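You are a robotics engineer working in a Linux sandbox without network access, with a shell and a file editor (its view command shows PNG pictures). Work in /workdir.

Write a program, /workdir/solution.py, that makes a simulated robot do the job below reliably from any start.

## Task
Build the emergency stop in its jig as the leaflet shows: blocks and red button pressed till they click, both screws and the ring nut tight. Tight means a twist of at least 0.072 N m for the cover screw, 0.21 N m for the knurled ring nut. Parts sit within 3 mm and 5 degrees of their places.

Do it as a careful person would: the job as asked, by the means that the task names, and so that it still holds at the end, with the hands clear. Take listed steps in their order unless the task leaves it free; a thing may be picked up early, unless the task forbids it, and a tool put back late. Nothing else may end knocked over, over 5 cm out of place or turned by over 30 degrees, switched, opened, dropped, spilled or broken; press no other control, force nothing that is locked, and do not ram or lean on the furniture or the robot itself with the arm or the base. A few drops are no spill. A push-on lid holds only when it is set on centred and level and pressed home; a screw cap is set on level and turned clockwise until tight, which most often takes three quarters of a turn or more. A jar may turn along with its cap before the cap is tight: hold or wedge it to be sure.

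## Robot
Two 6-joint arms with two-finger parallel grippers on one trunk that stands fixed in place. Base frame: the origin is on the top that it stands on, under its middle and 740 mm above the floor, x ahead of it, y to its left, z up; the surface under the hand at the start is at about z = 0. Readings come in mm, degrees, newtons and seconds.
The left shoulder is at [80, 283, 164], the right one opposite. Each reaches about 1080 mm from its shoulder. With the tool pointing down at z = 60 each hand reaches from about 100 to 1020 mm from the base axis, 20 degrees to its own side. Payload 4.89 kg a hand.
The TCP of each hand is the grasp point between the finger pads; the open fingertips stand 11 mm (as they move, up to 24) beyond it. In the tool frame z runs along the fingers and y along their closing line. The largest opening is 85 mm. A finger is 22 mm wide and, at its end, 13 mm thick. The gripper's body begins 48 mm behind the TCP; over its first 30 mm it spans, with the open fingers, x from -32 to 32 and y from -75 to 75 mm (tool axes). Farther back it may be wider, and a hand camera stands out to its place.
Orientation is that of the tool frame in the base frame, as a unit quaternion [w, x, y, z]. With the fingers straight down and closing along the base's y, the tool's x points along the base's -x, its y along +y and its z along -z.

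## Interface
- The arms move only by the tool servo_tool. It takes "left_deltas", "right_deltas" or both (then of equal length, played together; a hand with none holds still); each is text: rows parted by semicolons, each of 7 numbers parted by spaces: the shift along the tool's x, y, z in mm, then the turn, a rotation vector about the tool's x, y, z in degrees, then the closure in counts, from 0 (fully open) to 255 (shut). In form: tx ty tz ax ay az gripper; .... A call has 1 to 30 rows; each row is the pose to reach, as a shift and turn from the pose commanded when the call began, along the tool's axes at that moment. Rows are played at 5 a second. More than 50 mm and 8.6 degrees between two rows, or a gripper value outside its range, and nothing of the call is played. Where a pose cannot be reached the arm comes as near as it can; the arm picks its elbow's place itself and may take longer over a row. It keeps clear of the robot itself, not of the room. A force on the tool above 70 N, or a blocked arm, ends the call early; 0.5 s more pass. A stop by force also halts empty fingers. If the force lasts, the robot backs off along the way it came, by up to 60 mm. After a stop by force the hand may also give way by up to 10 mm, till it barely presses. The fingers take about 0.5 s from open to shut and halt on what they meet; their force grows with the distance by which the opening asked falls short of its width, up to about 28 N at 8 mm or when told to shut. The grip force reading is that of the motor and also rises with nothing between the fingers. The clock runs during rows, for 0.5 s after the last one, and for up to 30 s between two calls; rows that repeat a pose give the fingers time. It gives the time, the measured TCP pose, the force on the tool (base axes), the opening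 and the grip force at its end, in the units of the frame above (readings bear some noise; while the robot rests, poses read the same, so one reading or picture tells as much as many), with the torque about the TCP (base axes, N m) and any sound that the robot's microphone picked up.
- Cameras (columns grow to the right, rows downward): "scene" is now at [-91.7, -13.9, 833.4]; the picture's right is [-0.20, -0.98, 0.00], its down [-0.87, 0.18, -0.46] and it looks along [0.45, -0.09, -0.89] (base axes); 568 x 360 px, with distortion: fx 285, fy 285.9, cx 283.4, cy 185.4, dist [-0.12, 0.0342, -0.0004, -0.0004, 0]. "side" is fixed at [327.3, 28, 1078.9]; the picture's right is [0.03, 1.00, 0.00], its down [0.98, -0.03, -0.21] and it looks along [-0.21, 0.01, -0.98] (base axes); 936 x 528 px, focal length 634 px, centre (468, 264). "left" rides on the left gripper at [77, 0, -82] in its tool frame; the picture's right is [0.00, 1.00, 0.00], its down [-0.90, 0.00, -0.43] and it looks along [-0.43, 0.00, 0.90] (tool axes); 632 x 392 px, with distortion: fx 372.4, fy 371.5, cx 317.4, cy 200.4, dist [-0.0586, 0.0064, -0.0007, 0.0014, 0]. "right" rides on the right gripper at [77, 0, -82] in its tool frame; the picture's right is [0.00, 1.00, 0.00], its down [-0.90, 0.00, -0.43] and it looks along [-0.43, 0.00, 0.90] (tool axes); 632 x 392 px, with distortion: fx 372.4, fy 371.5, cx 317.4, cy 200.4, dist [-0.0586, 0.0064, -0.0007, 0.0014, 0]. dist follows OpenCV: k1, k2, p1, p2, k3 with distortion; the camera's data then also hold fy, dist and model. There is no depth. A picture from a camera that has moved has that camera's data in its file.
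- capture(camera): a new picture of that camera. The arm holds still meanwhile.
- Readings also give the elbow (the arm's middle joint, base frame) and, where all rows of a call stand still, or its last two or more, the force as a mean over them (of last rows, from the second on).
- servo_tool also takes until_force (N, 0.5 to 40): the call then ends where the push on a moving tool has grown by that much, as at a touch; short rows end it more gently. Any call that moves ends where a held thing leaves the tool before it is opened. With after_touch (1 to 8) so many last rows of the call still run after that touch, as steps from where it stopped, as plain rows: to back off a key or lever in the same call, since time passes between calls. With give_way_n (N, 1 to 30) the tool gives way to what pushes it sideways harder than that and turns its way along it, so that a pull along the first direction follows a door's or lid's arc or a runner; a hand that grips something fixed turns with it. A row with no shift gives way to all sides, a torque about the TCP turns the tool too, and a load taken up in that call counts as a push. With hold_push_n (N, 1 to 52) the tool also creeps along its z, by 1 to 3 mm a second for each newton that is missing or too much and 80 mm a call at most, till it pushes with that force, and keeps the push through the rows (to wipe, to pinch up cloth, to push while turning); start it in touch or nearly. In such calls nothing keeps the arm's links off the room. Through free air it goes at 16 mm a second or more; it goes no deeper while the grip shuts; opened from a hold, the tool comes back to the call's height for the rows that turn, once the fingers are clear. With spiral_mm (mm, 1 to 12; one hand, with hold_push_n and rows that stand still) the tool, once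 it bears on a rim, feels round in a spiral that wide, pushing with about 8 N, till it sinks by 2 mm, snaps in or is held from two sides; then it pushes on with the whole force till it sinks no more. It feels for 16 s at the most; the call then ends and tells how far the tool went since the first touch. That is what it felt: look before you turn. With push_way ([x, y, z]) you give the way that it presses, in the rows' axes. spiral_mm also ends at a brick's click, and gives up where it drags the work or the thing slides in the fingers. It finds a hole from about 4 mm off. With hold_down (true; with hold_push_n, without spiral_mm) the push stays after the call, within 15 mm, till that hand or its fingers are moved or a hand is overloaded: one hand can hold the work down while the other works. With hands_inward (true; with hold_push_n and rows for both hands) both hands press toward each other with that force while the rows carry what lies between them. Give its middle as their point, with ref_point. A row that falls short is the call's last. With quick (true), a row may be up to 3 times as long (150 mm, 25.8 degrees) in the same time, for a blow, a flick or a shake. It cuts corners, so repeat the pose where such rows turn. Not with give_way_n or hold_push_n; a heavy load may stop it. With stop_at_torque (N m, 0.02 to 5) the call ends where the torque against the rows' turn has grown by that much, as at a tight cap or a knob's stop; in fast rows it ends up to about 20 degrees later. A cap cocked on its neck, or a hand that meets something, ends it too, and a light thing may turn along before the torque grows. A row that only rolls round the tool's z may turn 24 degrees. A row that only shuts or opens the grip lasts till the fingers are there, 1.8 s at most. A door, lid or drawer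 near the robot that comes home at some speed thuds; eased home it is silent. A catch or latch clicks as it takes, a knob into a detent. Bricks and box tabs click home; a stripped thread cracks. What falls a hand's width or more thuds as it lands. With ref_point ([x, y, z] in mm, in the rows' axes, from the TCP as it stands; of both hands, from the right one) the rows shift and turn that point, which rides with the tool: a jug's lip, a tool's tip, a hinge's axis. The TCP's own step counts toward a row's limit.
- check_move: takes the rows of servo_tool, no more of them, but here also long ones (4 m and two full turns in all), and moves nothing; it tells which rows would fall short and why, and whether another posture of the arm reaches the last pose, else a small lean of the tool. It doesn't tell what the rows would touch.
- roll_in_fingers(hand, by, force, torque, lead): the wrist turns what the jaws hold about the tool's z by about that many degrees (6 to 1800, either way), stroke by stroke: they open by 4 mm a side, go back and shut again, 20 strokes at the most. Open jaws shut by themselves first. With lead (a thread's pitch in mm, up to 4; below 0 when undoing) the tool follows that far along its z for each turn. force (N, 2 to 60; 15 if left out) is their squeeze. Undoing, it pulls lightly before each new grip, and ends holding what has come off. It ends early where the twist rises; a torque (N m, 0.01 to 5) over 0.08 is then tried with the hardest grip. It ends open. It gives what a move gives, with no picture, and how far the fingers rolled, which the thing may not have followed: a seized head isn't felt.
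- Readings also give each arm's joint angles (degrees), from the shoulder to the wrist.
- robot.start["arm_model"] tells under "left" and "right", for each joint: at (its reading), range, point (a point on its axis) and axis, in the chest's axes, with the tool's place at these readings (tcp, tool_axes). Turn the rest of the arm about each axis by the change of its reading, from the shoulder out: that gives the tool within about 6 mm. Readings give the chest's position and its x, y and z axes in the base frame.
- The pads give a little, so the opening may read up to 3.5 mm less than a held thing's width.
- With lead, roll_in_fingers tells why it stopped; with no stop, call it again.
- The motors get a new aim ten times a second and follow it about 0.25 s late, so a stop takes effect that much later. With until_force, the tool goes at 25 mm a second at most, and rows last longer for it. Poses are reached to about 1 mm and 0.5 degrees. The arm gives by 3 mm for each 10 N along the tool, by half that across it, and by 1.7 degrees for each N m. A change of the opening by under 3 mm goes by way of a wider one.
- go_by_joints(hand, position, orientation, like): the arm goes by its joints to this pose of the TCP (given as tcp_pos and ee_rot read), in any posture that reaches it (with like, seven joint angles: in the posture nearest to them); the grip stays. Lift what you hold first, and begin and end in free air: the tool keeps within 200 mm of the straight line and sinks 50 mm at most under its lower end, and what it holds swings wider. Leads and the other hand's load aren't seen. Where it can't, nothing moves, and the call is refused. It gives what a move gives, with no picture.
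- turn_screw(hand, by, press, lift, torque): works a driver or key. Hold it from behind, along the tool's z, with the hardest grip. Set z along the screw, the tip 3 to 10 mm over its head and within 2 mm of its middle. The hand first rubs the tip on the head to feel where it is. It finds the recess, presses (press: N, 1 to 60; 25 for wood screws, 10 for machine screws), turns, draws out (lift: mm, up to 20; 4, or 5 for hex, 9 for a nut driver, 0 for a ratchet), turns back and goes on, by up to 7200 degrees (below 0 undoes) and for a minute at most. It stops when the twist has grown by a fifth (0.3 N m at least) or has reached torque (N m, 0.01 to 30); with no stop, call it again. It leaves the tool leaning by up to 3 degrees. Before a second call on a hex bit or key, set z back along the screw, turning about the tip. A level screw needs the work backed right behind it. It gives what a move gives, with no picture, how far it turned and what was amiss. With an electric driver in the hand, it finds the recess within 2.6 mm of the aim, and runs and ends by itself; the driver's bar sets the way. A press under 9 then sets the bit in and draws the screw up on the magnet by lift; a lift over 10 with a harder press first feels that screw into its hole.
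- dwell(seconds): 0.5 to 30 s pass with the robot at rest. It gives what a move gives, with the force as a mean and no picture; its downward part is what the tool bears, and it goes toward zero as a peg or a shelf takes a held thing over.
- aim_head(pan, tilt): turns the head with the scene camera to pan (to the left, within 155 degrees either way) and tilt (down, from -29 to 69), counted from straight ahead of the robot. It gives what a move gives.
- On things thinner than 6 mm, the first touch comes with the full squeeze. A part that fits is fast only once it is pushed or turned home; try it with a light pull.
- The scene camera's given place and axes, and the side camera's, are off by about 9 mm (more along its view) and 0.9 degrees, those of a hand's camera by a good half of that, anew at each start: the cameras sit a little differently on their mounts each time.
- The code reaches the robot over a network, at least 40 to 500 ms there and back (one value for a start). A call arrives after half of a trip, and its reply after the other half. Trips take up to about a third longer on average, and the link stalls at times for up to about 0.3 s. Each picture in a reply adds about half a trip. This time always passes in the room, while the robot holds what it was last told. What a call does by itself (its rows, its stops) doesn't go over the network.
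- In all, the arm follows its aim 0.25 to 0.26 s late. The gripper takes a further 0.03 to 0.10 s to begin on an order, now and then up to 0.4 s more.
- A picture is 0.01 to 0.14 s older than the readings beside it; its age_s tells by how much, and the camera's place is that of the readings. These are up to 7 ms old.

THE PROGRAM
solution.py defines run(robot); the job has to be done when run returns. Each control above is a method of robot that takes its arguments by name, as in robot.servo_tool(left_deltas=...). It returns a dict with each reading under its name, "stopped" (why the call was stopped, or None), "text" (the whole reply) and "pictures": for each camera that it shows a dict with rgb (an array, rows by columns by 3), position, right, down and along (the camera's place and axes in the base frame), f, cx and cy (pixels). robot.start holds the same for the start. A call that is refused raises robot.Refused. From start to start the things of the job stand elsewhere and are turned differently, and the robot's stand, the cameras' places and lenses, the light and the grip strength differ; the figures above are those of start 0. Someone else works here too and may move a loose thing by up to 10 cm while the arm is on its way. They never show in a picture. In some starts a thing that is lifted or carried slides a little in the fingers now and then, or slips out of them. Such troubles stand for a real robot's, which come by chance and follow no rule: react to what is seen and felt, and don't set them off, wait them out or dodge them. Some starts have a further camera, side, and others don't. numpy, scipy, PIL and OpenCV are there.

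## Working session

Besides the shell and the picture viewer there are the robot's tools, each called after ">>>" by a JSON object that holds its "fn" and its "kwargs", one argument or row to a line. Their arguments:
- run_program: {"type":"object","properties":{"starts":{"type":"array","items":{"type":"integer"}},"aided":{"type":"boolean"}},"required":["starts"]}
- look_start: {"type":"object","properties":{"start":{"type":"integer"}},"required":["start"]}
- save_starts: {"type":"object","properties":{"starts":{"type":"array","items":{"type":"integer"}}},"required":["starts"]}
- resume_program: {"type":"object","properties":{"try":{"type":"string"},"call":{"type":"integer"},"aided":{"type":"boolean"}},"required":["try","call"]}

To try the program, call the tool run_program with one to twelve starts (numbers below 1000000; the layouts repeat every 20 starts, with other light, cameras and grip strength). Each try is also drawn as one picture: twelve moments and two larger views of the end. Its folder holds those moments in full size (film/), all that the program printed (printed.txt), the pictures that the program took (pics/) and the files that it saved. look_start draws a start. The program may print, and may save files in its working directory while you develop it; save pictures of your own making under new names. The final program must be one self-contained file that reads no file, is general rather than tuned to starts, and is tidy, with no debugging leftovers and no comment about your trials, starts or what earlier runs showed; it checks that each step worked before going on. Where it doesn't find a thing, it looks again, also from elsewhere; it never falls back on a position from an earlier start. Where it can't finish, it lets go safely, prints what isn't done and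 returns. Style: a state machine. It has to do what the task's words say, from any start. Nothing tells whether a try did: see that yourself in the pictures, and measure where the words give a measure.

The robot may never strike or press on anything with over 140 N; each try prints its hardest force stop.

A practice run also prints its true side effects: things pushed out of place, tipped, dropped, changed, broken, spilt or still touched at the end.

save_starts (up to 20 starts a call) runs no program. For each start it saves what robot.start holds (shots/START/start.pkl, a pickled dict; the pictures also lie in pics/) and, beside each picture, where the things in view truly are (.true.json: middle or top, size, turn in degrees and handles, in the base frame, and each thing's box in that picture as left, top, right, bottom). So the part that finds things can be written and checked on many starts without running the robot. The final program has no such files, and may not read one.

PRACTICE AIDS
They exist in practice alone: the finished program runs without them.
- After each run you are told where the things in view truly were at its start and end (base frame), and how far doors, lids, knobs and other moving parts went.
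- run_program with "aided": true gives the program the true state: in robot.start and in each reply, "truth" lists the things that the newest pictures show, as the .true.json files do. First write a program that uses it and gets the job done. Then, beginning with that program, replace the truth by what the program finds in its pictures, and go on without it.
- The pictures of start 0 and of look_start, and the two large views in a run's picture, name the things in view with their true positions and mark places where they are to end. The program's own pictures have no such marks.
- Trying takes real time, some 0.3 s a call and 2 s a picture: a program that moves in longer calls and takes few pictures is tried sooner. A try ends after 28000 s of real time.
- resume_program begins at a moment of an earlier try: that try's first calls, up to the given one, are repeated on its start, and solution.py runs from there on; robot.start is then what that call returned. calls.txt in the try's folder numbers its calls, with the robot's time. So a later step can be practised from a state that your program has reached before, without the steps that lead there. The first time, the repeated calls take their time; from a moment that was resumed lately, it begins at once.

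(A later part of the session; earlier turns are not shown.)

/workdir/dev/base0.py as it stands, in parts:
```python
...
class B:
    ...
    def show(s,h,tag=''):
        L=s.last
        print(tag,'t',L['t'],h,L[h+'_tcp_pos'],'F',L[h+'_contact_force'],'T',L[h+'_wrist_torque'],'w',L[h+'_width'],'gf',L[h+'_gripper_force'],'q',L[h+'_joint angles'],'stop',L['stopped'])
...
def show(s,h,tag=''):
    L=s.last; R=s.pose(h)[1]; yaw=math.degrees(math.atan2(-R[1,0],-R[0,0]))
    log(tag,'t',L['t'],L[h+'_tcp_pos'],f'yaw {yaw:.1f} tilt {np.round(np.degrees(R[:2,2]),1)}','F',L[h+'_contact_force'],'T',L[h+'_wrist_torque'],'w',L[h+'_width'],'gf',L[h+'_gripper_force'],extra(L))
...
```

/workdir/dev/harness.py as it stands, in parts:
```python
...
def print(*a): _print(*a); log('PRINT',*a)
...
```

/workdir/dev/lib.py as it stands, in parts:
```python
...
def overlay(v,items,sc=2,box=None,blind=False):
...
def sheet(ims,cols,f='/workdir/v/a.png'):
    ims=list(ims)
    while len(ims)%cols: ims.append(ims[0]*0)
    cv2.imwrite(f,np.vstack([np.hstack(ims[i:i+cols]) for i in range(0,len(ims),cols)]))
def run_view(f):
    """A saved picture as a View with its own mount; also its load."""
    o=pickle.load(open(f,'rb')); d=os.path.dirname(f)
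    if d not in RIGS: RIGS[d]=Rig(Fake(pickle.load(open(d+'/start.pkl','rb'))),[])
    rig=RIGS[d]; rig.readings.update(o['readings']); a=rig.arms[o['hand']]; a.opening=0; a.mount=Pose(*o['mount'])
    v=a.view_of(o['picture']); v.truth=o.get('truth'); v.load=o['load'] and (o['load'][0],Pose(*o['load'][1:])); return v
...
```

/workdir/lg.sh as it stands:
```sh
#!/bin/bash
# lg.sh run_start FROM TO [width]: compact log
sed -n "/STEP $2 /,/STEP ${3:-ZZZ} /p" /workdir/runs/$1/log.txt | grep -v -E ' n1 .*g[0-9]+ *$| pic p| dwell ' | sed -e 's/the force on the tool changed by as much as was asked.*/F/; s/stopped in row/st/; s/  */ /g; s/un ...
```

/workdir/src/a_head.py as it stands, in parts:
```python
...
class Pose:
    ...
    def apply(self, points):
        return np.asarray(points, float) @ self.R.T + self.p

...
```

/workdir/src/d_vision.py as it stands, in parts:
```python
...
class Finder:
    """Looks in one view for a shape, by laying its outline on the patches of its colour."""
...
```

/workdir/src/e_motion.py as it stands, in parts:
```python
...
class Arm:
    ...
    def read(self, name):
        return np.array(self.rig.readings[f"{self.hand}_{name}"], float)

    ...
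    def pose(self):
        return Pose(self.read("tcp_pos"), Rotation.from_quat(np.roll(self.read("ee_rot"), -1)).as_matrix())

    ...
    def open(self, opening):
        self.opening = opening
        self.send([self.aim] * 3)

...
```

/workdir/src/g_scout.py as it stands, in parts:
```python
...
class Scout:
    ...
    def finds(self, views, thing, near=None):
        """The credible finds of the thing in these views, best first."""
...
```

View /workdir/runs/038_start0/film.png

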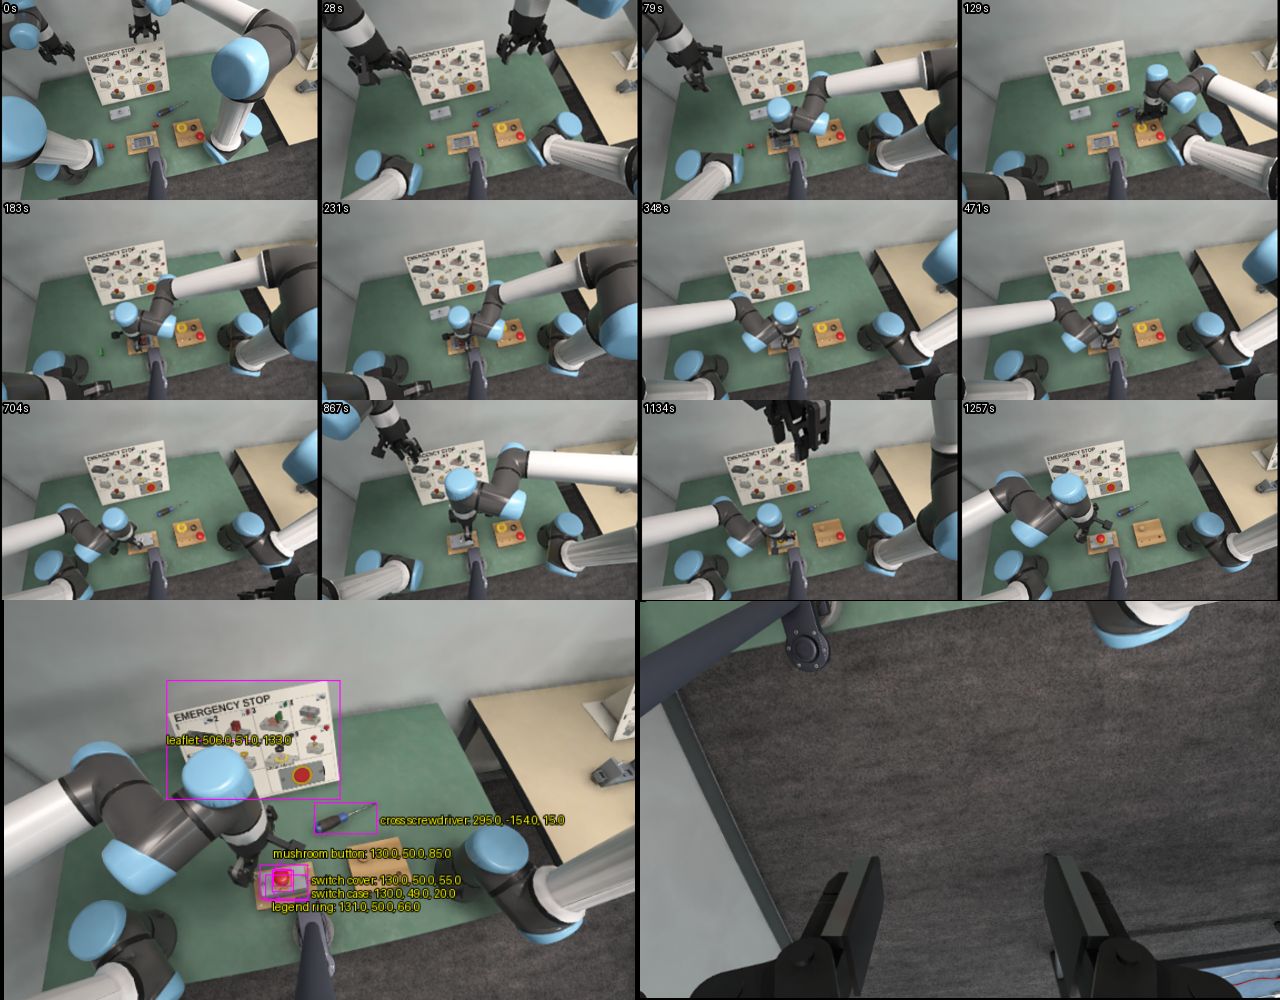

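```bash
cd /workdir; ./lg.sh 038_start0 TIGHTEN_FIRST_SCREW ZZZ 170 | grep -v -E '^ #[0-9]+ t[0-9]+ [lr] n[0-9]+ [^{]*g[0-9]+ *$'; cat runs/038_start0/printed.txt | tail; ls runs/038_start0 | head -30
```

```text
STEP TIGHTEN_FIRST_SCREW call 202 t708 real 1070
 grip screwdriver left y105 l0 w33 o51 c29 end [238.4 121.8 238.8] y-120 l42
 confirm screwdriver [ 293.9 -151.7 13.7] y105.1 t88 TRUE [ 295. -153. 15.] y-75.0 t0 err [-1.1 1.3 -1.3]
 #206 t724 l n19 [ 284.6 -114.4 26. ] y105 l0.1 F[ 0. -0.6 0.5] w51.6 g0 {'uf': 4} 
 held screwdriver d[-0.5 -0.2 -0.6] rot[-0. -0.1 0.1] a0.50 at[139.3 -0.1 16.4] tilt 44.8 TRUE [270. -40. 202.] y121.0 t43 err [ 1.2 -2.3 1.6]
 #215 t750 r n22 [300.8 -91.2 260.8] y120 l44.9 F[-0.2 -0.2 0.6] w51.3 g0 {'uf': 4} 
 twist -0.012 wt 0.4 tip [ 0.1 0. 182.1] []
 held screwdriver d[3. 0.3 2.8] rot[-0.4 0.7 0. ] a0.62 at[ 4.3 1. 184.9] tilt 0.7 TRUE [130. 0. 192.] y-166.0 t88 err [ 2.6 -0.3 0.8]
 case [-0.71, 0.03, 0.0] -0.02
 #229 t772 r n3 [129.1 1.5 267.1] y170 l1.5 F[-0.7 0.4 -0.6] w33.3 g28 {'uf': 3.0} 
 #230 t775 r n19 [129.4 0.7 254.5] y170 l1.5 F[-0.1 1.2 0.3] w33.3 g28 {'uf': 3} st 9 (right hand): F
 #231 t781 r n30 [129.6 1.3 254.4] y110 l1.5 F[-0.9 0. 6.8] w33.3 g28 {hp: 9, sat: 0.07} 
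 twist -0.008 wt -6.9 tip [ 4.1 1. 185.5] [-155.0, 155.0]
 #237 t796 r n30 [129.7 1.1 254.3] y50 l1.7 F[ 1.3 -0.2 6.7] w33.3 g28 {hp: 9, sat: 0.07} 
 twist 0.004 wt -7.1 tip [ 4.1 1. 185.5] [-155.0, 119.0]
 #243 t805 r n10 [129.6 1.2 254.3] y30 l1.6 F[ 1.3 -0.7 6.6] w33.3 g28 {hp: 9, sat: 0.07} 
 twist -0.018 wt -7.2 tip [ 4.1 1. 185.5] [-155.0, 117.0]
 twist -0.006 wt 0.7 tip [ 4.1 1. 185.5] [-155.0, 118.0]
 held screwdriver d[ 0.3 -0.1 -0.8] rot[ 0.1 0.1 -0. ] a0.60 at[ 4.6 0.8 184.7] tilt 0.4 TRUE [128. 2. 192.] y-180.0 t87 err [ 3.4 -0.3 1.2]
 case [-0.24, 0.34, 0.0] -0.01
 #259 t826 r n2 [128.6 2.1 269.4] y170 l1.4 F[ 0. -0.6 -0.8] w33.3 g27 {'uf': 3.0} 
 #260 t829 r n19 [129.6 1.4 254.5] y170 l1.4 F[-0.5 0.3 0.5] w33.3 g28 {'uf': 3} st 12 (right hand): F
 #261 t840 r n30 [130.3 1.6 254.3] y110 l1.6 F[1.5 0.5 8.7] w33.3 g27 {hp: 9, sat: 0.07} 
 twist -0.006 wt -9.0 tip [ 4.4 0.8 185.5] [-155.0, 114.0]
 #267 t848 r n30 [130. 1.7 251.4] y97 l1.4 F[-0.2 0.4 1.5] w33.3 g28 {hp: 9, sat: 0.07} st 8 (right hand): the torque grew by the amount asked; the commanded pose is now 
 twist 0.016 wt -0.3 tip [ 4.4 0.8 185.5] [-155.0, 112.0]
 #273 t854 r n2 [129.9 2.4 251.4] y93 l1.3 F[0.1 0.4 6.7] w33.3 g27 {hp: 9} 
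 twist 0.104 wt -7.8 tip [ 4.4 0.8 185.5] [-155.0, 109.0]
 #279 t861 r n2 [129.9 2.1 251.4] y90 l1.5 F[-1.1 -0.9 8. ] w33.3 g27 {hp: 9} 
 twist 0.118 wt -7.6 tip [ 4.4 0.8 185.5] [-155.0, 106.0]
 #285 t867 r n2 [130.1 2.4 251.4] y86 l1.5 F[ 0.3 -1.1 7.5] w33.3 g28 {hp: 9} 
 twist 0.190 wt -7.6 tip [ 4.4 0.8 185.5] [-155.0, 102.0]
 twist 0.002 wt 0.4 tip [ 4.4 0.8 185.5] [-155.0, 102.0]
STEP TIGHTEN_SECOND_SCREW call 297 t880 real 1338
 twist 0.006 wt 0.8 tip [ 4.4 0.8 185.5] [-155.0, 102.0]
 held screwdriver d[ 1.1 -0.2 -5. ] rot[ 0.2 -0.3 0. ] a0.69 at[ 4.9 0.3 180.5] tilt 0.7 TRUE [130. 101. 193.] y144.0 t87 err [ 3.4 -3.1 5. ]
 case [0.12, -0.59, 0.0] -0.11
 #305 t892 r n3 [129.7 99.9 270.1] y140 l1.2 F[ 0.4 -0.4 -0.8] w33.3 g27 {'uf': 3.0} 
 #306 t895 r n19 [130. 97.9 254.5] y140 l1.2 F[-0.2 0.9 -0.1] w33.3 g27 {'uf': 3} st 13 (right hand): F
 #307 t902 r n30 [129.5 98.5 254.3] y80 l1.4 F[ 0. -0.1 9.6] w33.3 g27 {hp: 9, sat: 0.07} 
 twist -0.002 wt -8.8 tip [ 3.6 0.3 185.5] [146.0, 102.0]
 #313 t916 r n30 [129.6 99. 254.3] y20 l1.6 F[0.8 1.2 8.8] w33.3 g27 {hp: 9, sat: 0.07} 
 twist 0.016 wt -7.9 tip [ 3.6 0.3 185.5] [117.0, 102.0]
 #319 t925 r n9 [129.8 98.3 254.3] y2 l1.4 F[-0.2 -0.2 8.4] w33.3 g28 {hp: 9, sat: 0.07} 
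 twist 0.002 wt -8.4 tip [ 3.6 0.3 185.5] [116.0, 102.0]
 twist 0.000 wt 0.6 tip [ 3.6 0.3 185.5] [116.0, 102.0]
 held screwdriver d[ 0.1 -0. -3.4] rot[ 0. -0. -0.] a0.70 at[ 3.6 0.3 182.1] tilt 1.2 TRUE [129. 100. 192.] y149.0 t87 err [ 3. -2.8 3.1]
 case [-0.06, -0.8, 0.0] -0.03
 #335 t946 r n2 [129.8 99.1 270.5] y140 l0.9 F[ 0. 0.5 -0.3] w33.3 g27 {'uf': 3.0} 
 #336 t950 r n19 [129.1 99.7 253.1] y140 l1.0 F[0.4 0.1 0.7] w33.3 g27 {'uf': 3} st 14 (right hand): F
 #337 t955 r n30 [129.4 99.9 251.3] y100 l1.1 F[-0.5 0. 1.7] w33.3 g27 {hp: 9, sat: 0.07} st 22 (right hand): the torque grew by the amount asked; the commanded pose is n
 twist 0.010 wt -0.1 tip [ 3.1 0.3 184.1] [114.0, 102.0]
 #343 t962 r n2 [129.6 100.2 251.3] y97 l1.1 F[-0.2 -1.3 9.5] w33.3 g27 {hp: 9} 
 twist 0.118 wt -9.4 tip [ 3.1 0.3 184.1] [112.0, 102.0]
 #349 t968 r n2 [129.6 100.1 251.3] y93 l1.3 F[ 0.6 -1.4 9.3] w33.3 g28 {hp: 9} 
 twist 0.128 wt -9.4 tip [ 3.1 0.3 184.1] [108.0, 102.0]
 #355 t975 r n2 [129.6 100.1 251.3] y89 l1.3 F[-0.2 0.2 8.9] w33.3 g27 {hp: 9} 
 twist 0.148 wt -9.1 tip [ 3.1 0.3 184.1] [104.0, 102.0]
 twist -0.004 wt 0.8 tip [ 3.1 0.3 184.1] [104.0, 102.0]
STEP RETURN_DRIVER call 367 t988 real 1492
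 #371 t1003 l n22 [379.9 128.5 319. ] y-90 l42.9 F[ 1. 0. -0.3] w51.6 g0 {'uf': 4} 
 held screwdriver d[-0.3 -0.1 -1.2] rot[-0. -0. -0.] a0.50 at[138.8 -0.1 15.5] tilt 87.4 TRUE [ 294. -154. 64.] y-75.0 t1 err [-0.9 1.9 -3.4]
 #380 t1024 l n10 [ 284.2 -115. 32. ] y105 l0.2 F[0.4 0.2 0.6] w32.8 g28 {'uf': 3.0} 
 #381 t1026 l n8 [ 284.2 -116.1 23.5] y105 l0.2 F[-0.6 0.1 -0.3] w32.8 g28 {'uf': 3.0} st 7 (left hand): F
STEP RING call 383 t1028 real 1546
 grip legend ring left y45 l0 w54 o72 c11 end [130. 50. 84.5] y45 l0
 confirm legend ring [ 158. -165. 44.] y90.0 t0 TRUE [ 158. -165. 44.] y-90.0 t0 err [0. 0. 0.]
 #387 t1044 l n19 [ 157.3 -165.7 61.9] y45 l0.1 F[-1.7 0.6 0.9] w72.6 g0 {'uf': 4} 
 held legend ring d[-0. -0. 0.2] rot[ 0.2 -0.3 0. ] a0.93 at[ 0. -0. 20.1] tilt 0.5 TRUE [129. 49. 97.] y-90.0 t0 err [ 0.5 -0.4 -0.1]
 case [-0.2, -0.71, 0.0] -0.34
 #399 t1057 l n4 [129. 50.7 103.6] y45 l0.7 F[0.3 0.4 0. ] w52.1 g28 {'uf': 3.0} 
 #402 t1062 l n16 [131.2 50.1 84.8] y45 l0.6 F[-0.5 1. 0.3] w52.1 g28 {'uf': 4} st 15 (left hand): F
 TAP legend ring True from [ 0. -0.3 19. ] to [ 1.1 -0.1 0.7] tool[-0.7 -0.8 -0. ]
 height -0.2 a0.82
STEP NUT call 405 t1065 real 1596
 grip ring nut left y180 l0 w32 o50 c13 end [130. 50. 99.] y0 l0
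 confirm ring nut [ 147.1 -227.8 35.5] y90.0 t0 TRUE [ 147. -228. 36.] y93.0 t0 err [ 0.1 0.2 -0.5]
 #409 t1081 l n19 [ 146.2 -228.6 56. ] y-180 l0.3 F[-0.4 1.5 -0.1] w50.3 g0 {'uf': 4} 
 held ring nut d[-0.1 -0.1 0.8] rot[ 0. -0.1 0. ] a0.88 at[-0.2 -0.1 25.9] tilt 0.3 TRUE [129. 50. 102.] y-87.0 t0 err [ 0.3 -0.2 -0.6]
 case [0.46, -0.33, 0.0] -0.01
 #417 t1094 l n4 [130.6 49.6 109. ] y0 l0.4 F[-0.3 0.6 -1. ] w32.0 g28 {'uf': 3.0} 
 #420 t1099 l n11 [130.6 49.2 97.9] y0 l0.2 F[-0.2 1.5 0.9] w32.0 g28 {'uf': 5} st 10 (left hand): F
 TAP ring nut True from [ 0.7 -0.6 15.1] to [ 0.8 -1. 4. ] tool[-0.8 -1. 0. ]
STEP TIGHTEN_NUT call 422 t1101 real 1643
 #424 t1106 l n11 [131.2 50.2 100.8] y0 l0.2 F[ 0.1 -0.1 -0.4] w42.0 g0 {'uf': 4} 
 #429 t1128 roll_ l n1 [130. 49.9 96.2] y180 l0.5 F[ 0.1 -0.8 0.5] w48.1 g0  rolled: 360.0 | strokes: 3
 #433 t1154 roll_ l n1 [130.3 49.9 95.3] y180 l0.4 F[-1.1 -0.1 -0.1] w47.9 g0  rolled: 360.0 | strokes: 3
 #437 t1181 roll_ l n1 [129.7 49.6 95.2] y-180 l0.3 F[-1.4 -0.1 0.5] w48.1 g0  rolled: 360.0 | strokes: 3
 #441 t1201 roll_ l n1 [130.3 49.7 97.7] y-23 l0.3 F[ 0.3 -1. 0.6] w47.3 g0  rolled: 17.0 | strokes: 2 | stopped: TWIST
 #445 t1217 roll_ l n1 [129.2 50.2 97.8] y-25 l0.4 F[ 0.3 -0.2 -0.5] w47.2 g0  rolled: 22.0 | strokes: 2 | stopped: TWIST
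STEP BUTTON call 447 t1220 real 1811
 grip red button left y30 l0 w40 o58 c6 end [130. 50. 112.] y60 l0
 confirm red button [ 95. -245.1 38. ] y90.0 t0 TRUE [ 95. -245. 38.] y90.0 t0 err [ 0. -0.1 0. ]
 #451 t1233 l n20 [ 93.9 -246.1 61.7] y30 l0.2 F[ 0.1 0.6 -0.9] w58.5 g0 {'uf': 4} 
 held red button d[ 0.3 -0.2 -0.2] rot[ 0.3 0.2 -0. ] a0.75 at[ 0.5 -0.2 43.3] tilt 0.4 TRUE [128. 50. 114.] y120.0 t0 err [ 0.3 -0.2 -0.3]
 case [0.05, -0.1, 0.0] 0.36
 #459 t1244 l n4 [130.8 51. 126. ] y60 l0.0 F[ 0.2 0.1 -0.5] w39.3 g28 {'uf': 3.0} 
 #462 t1249 l n17 [130.7 49.5 110.9] y60 l0.5 F[-3.6 0.1 1.6] w39.3 g27 {'uf': 16} heard: snap | st 14 (left hand): F
 TAP red button True from [ 0.4 0.2 15.1] to [ 0.5 -0.8 0.1] tool[ 0.5 -0.8 -0. ]
 height -0.6 a0.83
STEP INSPECT call 465 t1251 real 1853
 height 0.6 a0.77
 height -0.6 a0.87
PRINT The emergency stop is built.
END call 470 t1257 real 1861
The emergency stop is built.
calls.txt
film
film.png
job_0000_SURVEY.pkl
job_0040_FIRST_CONTACT.pkl
job_0059_SECOND_CONTACT.pkl
job_0076_TERMINAL.pkl
job_0100_COVER.pkl
job_0117_FIRST_SCREW.pkl
job_0135_RUN_FIRST_SCREW.pkl
job_0164_SECOND_SCREW.pkl
job_0179_RUN_SECOND_SCREW.pkl
job_0202_TIGHTEN_FIRST_SCREW.pkl
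job_0297_TIGHTEN_SECOND_SCREW.pkl
job_0367_RETURN_DRIVER.pkl
job_0383_RING.pkl
job_0405_NUT.pkl
job_0422_TIGHTEN_NUT.pkl
job_0447_BUTTON.pkl
job_0465_INSPECT.pkl
log.txt
p001.pkl
p002.pkl
p003.pkl
p004.pkl
p005.pkl
p006.pkl
p007.pkl
p008.pkl
p009.pkl
```

```bash
cd /workdir; grep -h 'twist at the wrist' runs/038_start[0146]/log.txt | cut -c1-400 | sed 's/.*{//' | head -8; ./lg.sh 038_start2 COVER ZZZ 200 | head -50
```

```text
'by': 360.0, 'force': 15, 'torque': 0.32, 'lead': 1.5} fingers rolled: 17.0 | strokes: 2 | stopped: the twist at the wrist rose to the torque asked for
'by': 360.0, 'force': 15, 'torque': 0.32, 'lead': 1.5} fingers rolled: 22.0 | strokes: 2 | stopped: the twist at the wrist rose to the torque asked for
'by': 360.0, 'force': 15, 'torque': 0.07, 'lead': 0.8} fingers rolled: 198.0 | strokes: 4 | stopped: the twist at the wrist rose to the torque asked for
'by': 360.0, 'force': 15, 'torque': 0.32, 'lead': 1.5} fingers rolled: 2.0 | strokes: 2 | stopped: the twist at the wrist rose to the torque asked for
'by': 360.0, 'force': 15, 'torque': 0.32, 'lead': 1.5} fingers rolled: 2.0 | strokes: 2 | stopped: the twist at the wrist rose to the torque asked for
'by': 360.0, 'force': 15, 'torque': 0.32, 'lead': 1.5} fingers rolled: 2.0 | strokes: 2 | stopped: the twist at the wrist rose to the torque asked for
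'by': 360.0, 'force': 15, 'torque': 0.32, 'lead': 1.5} fingers rolled: 2.0 | strokes: 2 | stopped: the twist at the wrist rose to the torque asked for
'by': 360.0, 'force': 15, 'torque': 0.32, 'lead': 1.5} fingers rolled: 2.0 | strokes: 2 | stopped: the twist at the wrist rose to the torque asked for
STEP COVER call 93 t218 real 314
 grip cover right y91 l8 w58 o76 c32 end [170.1 -48.5 62.9] y90 l8
 #94 t222 r n7 [ 29.7 -164. 106.7] y90 l7.9 F[-0.5 0. -0.3] w75.6 g0 
 confirm cover [ 32.1 -181.1 25. ] y90.7 t0 TRUE [ 32. -181. 25.] y91.0 t0 err [ 0.1 -0.1 -0. ]
 #96 t227 r n19 [ 33.8 -182.2 30.2] y91 l8.0 F[-0.1 -0.2 0.7] w75.6 g0 {'uf': 4} 
 #99 t231 r n3 [ 32. -180.3 31.8] y91 l8.0 F[-0.3 -0.1 -0.8] w0.0 g31 
 #100 t232 r n3 [ 32. -180.3 31.8] y91 l8.0 F[-0.8 0. 0.7] w76.6 g0 
 #101 t233 r n3 [ 32.5 -171.7 105.7] y91 l7.8 F[-0.1 -0.1 0.5] w76.6 g0 
 grip cover right y-89 l8 w58 o76 c29 end [170.1 -48.5 62.9] y-90 l8
 #102 t240 r n21 [ 31.9 -169.7 105.7] y-74 l8.1 F[ 0.1 -0.4 -0.2] w76.6 g0 
 #103 t241 r n4 [ 32.4 -169.2 105.6] y-89 l7.9 F[ 1.3 -0.1 0. ] w76.6 g0 
 confirm cover None
 #105 t244 r n4 [ 29.6 -187.4 105.9] y-90 l0.1 F[-0.1 -0.4 0.2] w85.2 g0 
 finds cover []
 spot cover False
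 #107 t249 r n14 [ 40.2 -183.3 106.2] y0 l0.2 F[ 0.3 -0.2 0.1] w85.2 g0 
 finds cover [(0.86, 0.91), (0.86, 0.91)]
 spot cover (array([ -44.6, -207.4, 25. ]), 108, 0)
 grip cover left y108 l0 w58 o76 c23 end [170. -61.9 63. ] y90 l0
 #109 t260 r n22 [ 281.8 -605.6 647.6] y-128 l0.3 F[ 0.4 -0.1 0.1] w85.2 g0 
 #110 t266 l n21 [ 71.4 10.9 368.8] y-136 l0.1 F[ 0.5 0.8 -0.4] w76.3 g0 
 #111 t271 l n20 [ -40.6 -219.5 106.8] y108 l0.1 F[-0.7 0.3 0.7] w76.3 g0 
 confirm cover None
 #113 t274 l n4 [ -47.7 -206.9 103.8] y120 l0.1 F[ 0.2 -0.3 -0.2] w85.3 g0 
 finds cover []
 spot cover False
 #115 t278 l n14 [ -45.8 -211.2 103.6] y-150 l0.2 F[ 0.2 -0.1 0. ] w85.3 g0 
 finds cover [(0.93, 0.82)]
 spot cover (array([ -44.5, -207.4, 25. ]), 108, 0)
 grip cover left y108 l0 w58 o76 c13 end [170. -61.9 63. ] y90 l0
 #117 t284 l n15 [ -39.6 -218.5 107.6] y108 l0.1 F[0.1 0.1 0.6] w76.5 g0 
 confirm cover None
 #119 t286 l n4 [ -48.9 -205.6 104.7] y120 l0.2 F[ 0.8 -0.2 -0.5] w85.2 g0 
 finds cover []
 spot cover False
 #121 t291 l n14 [ -46.2 -211. 104.1] y-150 l0.2 F[-0.7 0.5 -0.3] w85.2 g0 
 finds cover [(0.92, 0.82)]
 spot cover (array([ -44.9, -207.5, 25. ]), 108, 0)
 grip cover left y108 l0 w58 o76 c13 end [170. -61.9 63. ] y90 l0
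 #123 t297 l n15 [ -40.9 -218.2 107.5] y108 l0.2 F[-0.1 -0.4 0. ] w76.4 g0 
 confirm cover None
 #125 t300 l n4 [ -49.5 -205.2 103.8] y120 l0.1 F[-0.1 -0.6 0. ] w84.8 g0 
 finds cover []
 spot cover False
 #127 t305 l n14 [ -46.6 -212.1 104.7] y-150 l0.3 F[-0.3 0.6 -0.5] w84.8 g0 
 finds cover [(0.93, 0.79)]
 spot cover (array([ -44.7, -207.4, 25. ]), 108, 0)
 grip cover left y108 l0 w58 o76 c13 end [170. -61.9 63. ] y90 l0
 #129 t311 l n15 [ -40.9 -219.1 107. ] y108 l0.2 F[-0.4 -0.8 -0.3] w76.2 g0 
 confirm cover None
```

```bash
cd /workdir; ./lg.sh 038_start3 COVER ZZZ 200 | grep -v -E '^ #[0-9]+ t[0-9]+ [lr] n[0-9]+ [^{]*w85.*g[0-9]+ *$' | grep -v -E 'finds cover \[\]|spot cover False' | head -70
```

```text
STEP COVER call 148 t368 real 438
 grip cover right y114 l0 w58 o76 c13 end [130. 50. 63.] y-90 l0
 #149 t375 r n21 [168.8 217.7 107.2] y75 l0.4 F[0.8 0.3 0. ] w75.9 g0 
 #150 t377 r n7 [178. 263.4 105.4] y114 l0.3 F[ 0. -0.1 -0.8] w75.9 g0 
 confirm cover [178.2 264.4 25. ] y114.8 t0 TRUE [179. 265. 25.] y-65.0 t0 err [-0.8 -0.6 0. ]
 #152 t382 r n19 [179.4 265.6 31.7] y115 l0.2 F[ 0.6 0.3 -0.6] w75.9 g0 {'uf': 4} 
 #154 t385 r n3 [178.2 264.4 32. ] y115 l0.2 F[ 0.7 -0.8 2.5] w58.1 g36 
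 #155 t387 r n5 [177.9 264. 77.8] y115 l0.2 F[ 0. -0.1 -1.5] w58.1 g36 
 #156 t391 r n22 [158.4 174.8 110. ] y30 l0.2 F[-0.7 0.1 0.2] w0.0 g29 st 15 (right hand): the held thing left the tool; the commanded pose is now the measured one
PRINT Trouble with the cover: the cover has left the right hand
STEP COVER call 156 t391 real 457
 finds cover [(0.93, 0.77), (0.94, 0.72)]
 spot cover (array([150. , 217.7, 29. ]), -70, 90)
 grip cover None
 #163 t403 l n7 [-86.7 673.8 648.3] y116 l0.1 F[-0.5 -0.4 -0.3] w40.9 g0 
 grip cover None
 grip cover None
PRINT Trouble with the cover: no hand can bring the cover to its place
STEP COVER call 167 t410 real 487
 finds cover [(0.89, 0.58)]
 spot cover (array([166.1, 221.7, 29. ]), 110, 90)
 grip cover None
 grip cover None
 grip cover None
PRINT Trouble with the cover: no hand can bring the cover to its place
STEP COVER call 181 t446 real 532
 finds cover [(0.8, 0.69)]
 spot cover (array([-83.9, 168.9, 29. ]), -90, 90)
 grip cover None
 finds cover [(0.75, 0.55), (0.75, 0.55)]
 spot cover (array([169.1, 224. , 25. ]), 110, 0)
 grip cover right y110 l0 w58 o76 c13 end [130. 50. 63.] y-90 l0
 #202 t495 r n8 [169.5 226.3 106.9] y110 l0.2 F[-0.1 0. -0.8] w76.6 g0 
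 confirm cover None
 blocked: the left arm finds no clear way
 blocked: the left arm finds no clear way
 blocked: the left arm finds no clear way
 #213 t531 l n21 [227.6 556.2 523.5] y-48 l0.3 F[ 0.2 -0.4 0.1] w84.8 g0 
 #214 t536 l n19 [230. 189. 479.5] y-180 l0.2 F[ 0. 0.3 -0.2] w84.8 g0 
 #219 t553 l n21 [232.3 190.6 480.5] y-16 l0.2 F[ 0. -0.3 0.5] w84.8 g0 
 #220 t555 l n4 [230.8 189.7 481.3] y0 l0.2 F[ 0.5 -0.2 -0.1] w84.8 g0 
 #225 t568 l n14 [199. 300.8 479.2] y90 l0.2 F[-0.5 0.1 0.3] w84.8 g0 
 #229 t579 l n21 [318.4 135.7 478.8] y-75 l0.2 F[ 0.4 -0.6 -0.2] w84.8 g0 
 #230 t581 l n4 [331.5 120.4 479.8] y-90 l0.2 F[ 0.3 -0.8 0.8] w84.8 g0 
 blocked: the left arm has no room at its goal
 blocked: the right arm has no room at its goal
 #235 t594 l n8 [378.5 261.3 481.3] y-135 l0.3 F[ 0.5 0.8 -0.4] w84.8 g0 
 finds cover [(0.82, 0.7)]
 spot cover (array([ -83.4, -237.9, 29. ]), -90, 90)
 grip cover None
 #262 t663 l n8 [230.3 190. 480.4] y-180 l0.4 F[ 0.2 0.6 -0.1] w84.8 g0 
 #267 t680 l n21 [230.6 189. 480.5] y-16 l0.3 F[-0.2 0. -0.1] w84.8 g0 
 #268 t682 l n4 [230.5 188.9 480.2] y0 l0.3 F[0.8 0.4 0.7] w84.8 g0 
 #273 t695 l n14 [200.1 299.2 479.1] y90 l0.4 F[-0.5 0.6 -0.1] w84.8 g0 
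 #277 t706 l n21 [318.5 135.1 480.3] y-74 l0.2 F[-1.1 0.2 0.5] w84.8 g0 
 #278 t707 l n4 [329.4 120.5 480.3] y-90 l0.4 F[ 0. -0.3 -0.2] w84.8 g0 
 blocked: the left arm has no room at its goal
 blocked: the right arm has no room at its goal
 #283 t721 l n8 [380.6 261.7 480. ] y-135 l0.2 F[-0.2 0.4 0.4] w84.8 g0 
 finds cover [(0.75, 0.65)]
 spot cover (array([ -84.7, -143. , 29. ]), -90, 90)
 grip cover None
 #305 t768 l n8 [229.3 189.2 481. ] y180 l0.2 F[ 0.9 0.7 -0.4] w84.8 g0 
 #309 t780 l n21 [231.1 189.9 479.1] y-16 l0.3 F[-0.3 0.7 0.4] w84.8 g0 
 #310 t782 l n4 [230.3 189.6 479.8] y0 l0.3 F[ 0. 0.7 -0.1] w84.8 g0 
 #315 t795 l n14 [199.6 299.2 480.3] y90 l0.3 F[-0.6 -0.7 -0.2] w84.8 g0 
 #319 t806 l n21 [319.4 135.5 480.6] y-75 l0.2 F[0.3 0. 0.2] w84.8 g0 
 #320 t807 l n4 [330.2 121.1 480.5] y-90 l0.4 F[0. 0.5 0. ] w84.8 g0 
 blocked: the left arm has no room at its goal
 blocked: the right arm has no room at its goal
```

```bash
cd /workdir; grep -n -E 'pic p|confirm|spot cover' runs/038_start2/log.txt | sed -n '/confirm cover \[/,$p' | head -14; grep -n -E 'pic p|confirm|spot cover|STEP COVER' runs/038_start3/log.txt | sed -n '/confirm cover \[/,$p' | head -44 | cut -c1-90 | paste - - - -
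```

```text
147: confirm cover [  32.1 -181.1   25. ] y90.7 t0 TRUE [  32. -181.   25.] y91.0 t0 err [ 0.1 -0.1 -0. ]
157:  #104 pic p026 right
158: confirm cover None
160:  #106 pic p027 right
162: spot cover False
164:  #108 pic p028 right
166: spot cover (array([ -44.6, -207.4,   25. ]), 108, 0)
171:  #112 pic p029 left
172: confirm cover None
174:  #114 pic p030 left
176: spot cover False
178:  #116 pic p031 left
180: spot cover (array([ -44.5, -207.4,   25. ]), 108, 0)
183:  #118 pic p032 left
222: confirm cover [178.2 264.4  25. ] y114.8 t0 TRUE [179. 265.  25.] y-65.0 t0 err [-0.8	229:STEP COVER call 156 t391 real 457	231:  #158 pic p034 right	233: spot cover (array([150. , 217.7,  29. ]), -70, 90)
236:  #160 pic p035 right	238:  #162 pic p036 right	241:  #165 pic p037 right	243:  #167 pic p038 right
247:STEP COVER call 167 t410 real 487	249:  #169 pic p039 right	251: spot cover False	254:  #172 pic p040 right
256: spot cover (array([166.1, 221.7,  29. ]), 110, 90)	259:  #174 pic p041 right	262:  #177 pic p042 right	264:  #179 pic p043 right
266:  #181 pic p044 right	270:STEP COVER call 181 t446 real 532	272:  #183 pic p045 right	274: spot cover False
276:  #185 pic p046 right	278: spot cover False	280:  #187 pic p047 right	282: spot cover (array([-83.9, 168.9,  29. ]), -90, 90)
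285:  #189 pic p048 right	287:  #191 pic p049 right	289:  #193 pic p050 right	291:  #195 pic p051 right
293:  #197 pic p052 right	295: spot cover False	297:  #199 pic p053 right	299: spot cover False
301:  #201 pic p054 right	303: spot cover (array([169.1, 224. ,  25. ]), 110, 0)	306:  #203 pic p055 right	307: confirm cover None
309:  #205 pic p056 right	311: spot cover False	313:  #207 pic p057 right	315: spot cover False
317:  #209 pic p058 right	319: spot cover False	324:  #211 pic p059 right	326: spot cover False
```

```bash
cd /workdir; cat > dev/show.py <<'EOF'
exec(open('/workdir/dev/lib.py').read())
# show.py SHAPE run/pNNN ... : finds of a shape in pictures (known things from the last job pickle before are ignored)
shape=eval(sys.argv[1]); ims=[]
for a in sys.argv[2:]:
    v=run_view(f'/workdir/runs/{a}.pkl'); F=Finder(v,shape,[]); fs=F.finds()
    print(a,[(f.pose.apply(shape.middle).round(),round(f.pose.tilt),round(f.overlap,2),round(f.agreement,2)) for f in fs[:3]])
    im=overlay(v,[(shape,f.pose) for f in fs[:1]],1,None,True); cv2.drawContours(im,F.patches,-1,(0,128,255),1); ims.append(im)
sheet(ims,2 if len(ims)<5 else 3)
EOF
export OMP_NUM_THREADS=1 OPENBLAS_NUM_THREADS=1; python3 dev/show.py COVER 038_start2/p029 038_start2/p030 038_start2/p031 038_start3/p034 038_start3/p047 038_start3/p040
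```

```text
038_start2/p029 [(array([ -78., -187.,   25.]), 0, 0.75, 0.14), (array([ -82., -192.,   29.]), 90, 0.73, 0.28), (array([ -74., -183.,   25.]), 0, 0.7, 0.18)]
038_start2/p030 [(array([ -79., -186.,   25.]), 0, 0.77, 0.15), (array([ -81., -188.,   29.]), 90, 0.78, 0.24), (array([ -88., -179.,   25.]), 0, 0.72, 0.14)]
038_start2/p031 [(array([ -45., -207.,   25.]), 0, 0.93, 0.82), (array([ -80., -185.,   25.]), 0, 0.81, 0.14), (array([ -86., -170.,   29.]), 90, 0.73, 0.14)]
038_start3/p034 [(array([150., 218.,  29.]), 90, 0.93, 0.77), (array([165., 223.,  29.]), 90, 0.94, 0.72), (array([169., 225.,  25.]), 0, 0.89, 0.31)]
038_start3/p047 [(array([150., 217.,  29.]), 90, 0.98, 0.72), (array([165., 223.,  29.]), 90, 0.95, 0.55), (array([-88., 175.,  25.]), 0, 0.84, 0.54)]
038_start3/p040 [(array([150., 218.,  29.]), 90, 0.93, 0.68), (array([166., 222.,  29.]), 90, 0.89, 0.58), (array([157., 213.,  25.]), 0, 0.78, 0.13)]
```

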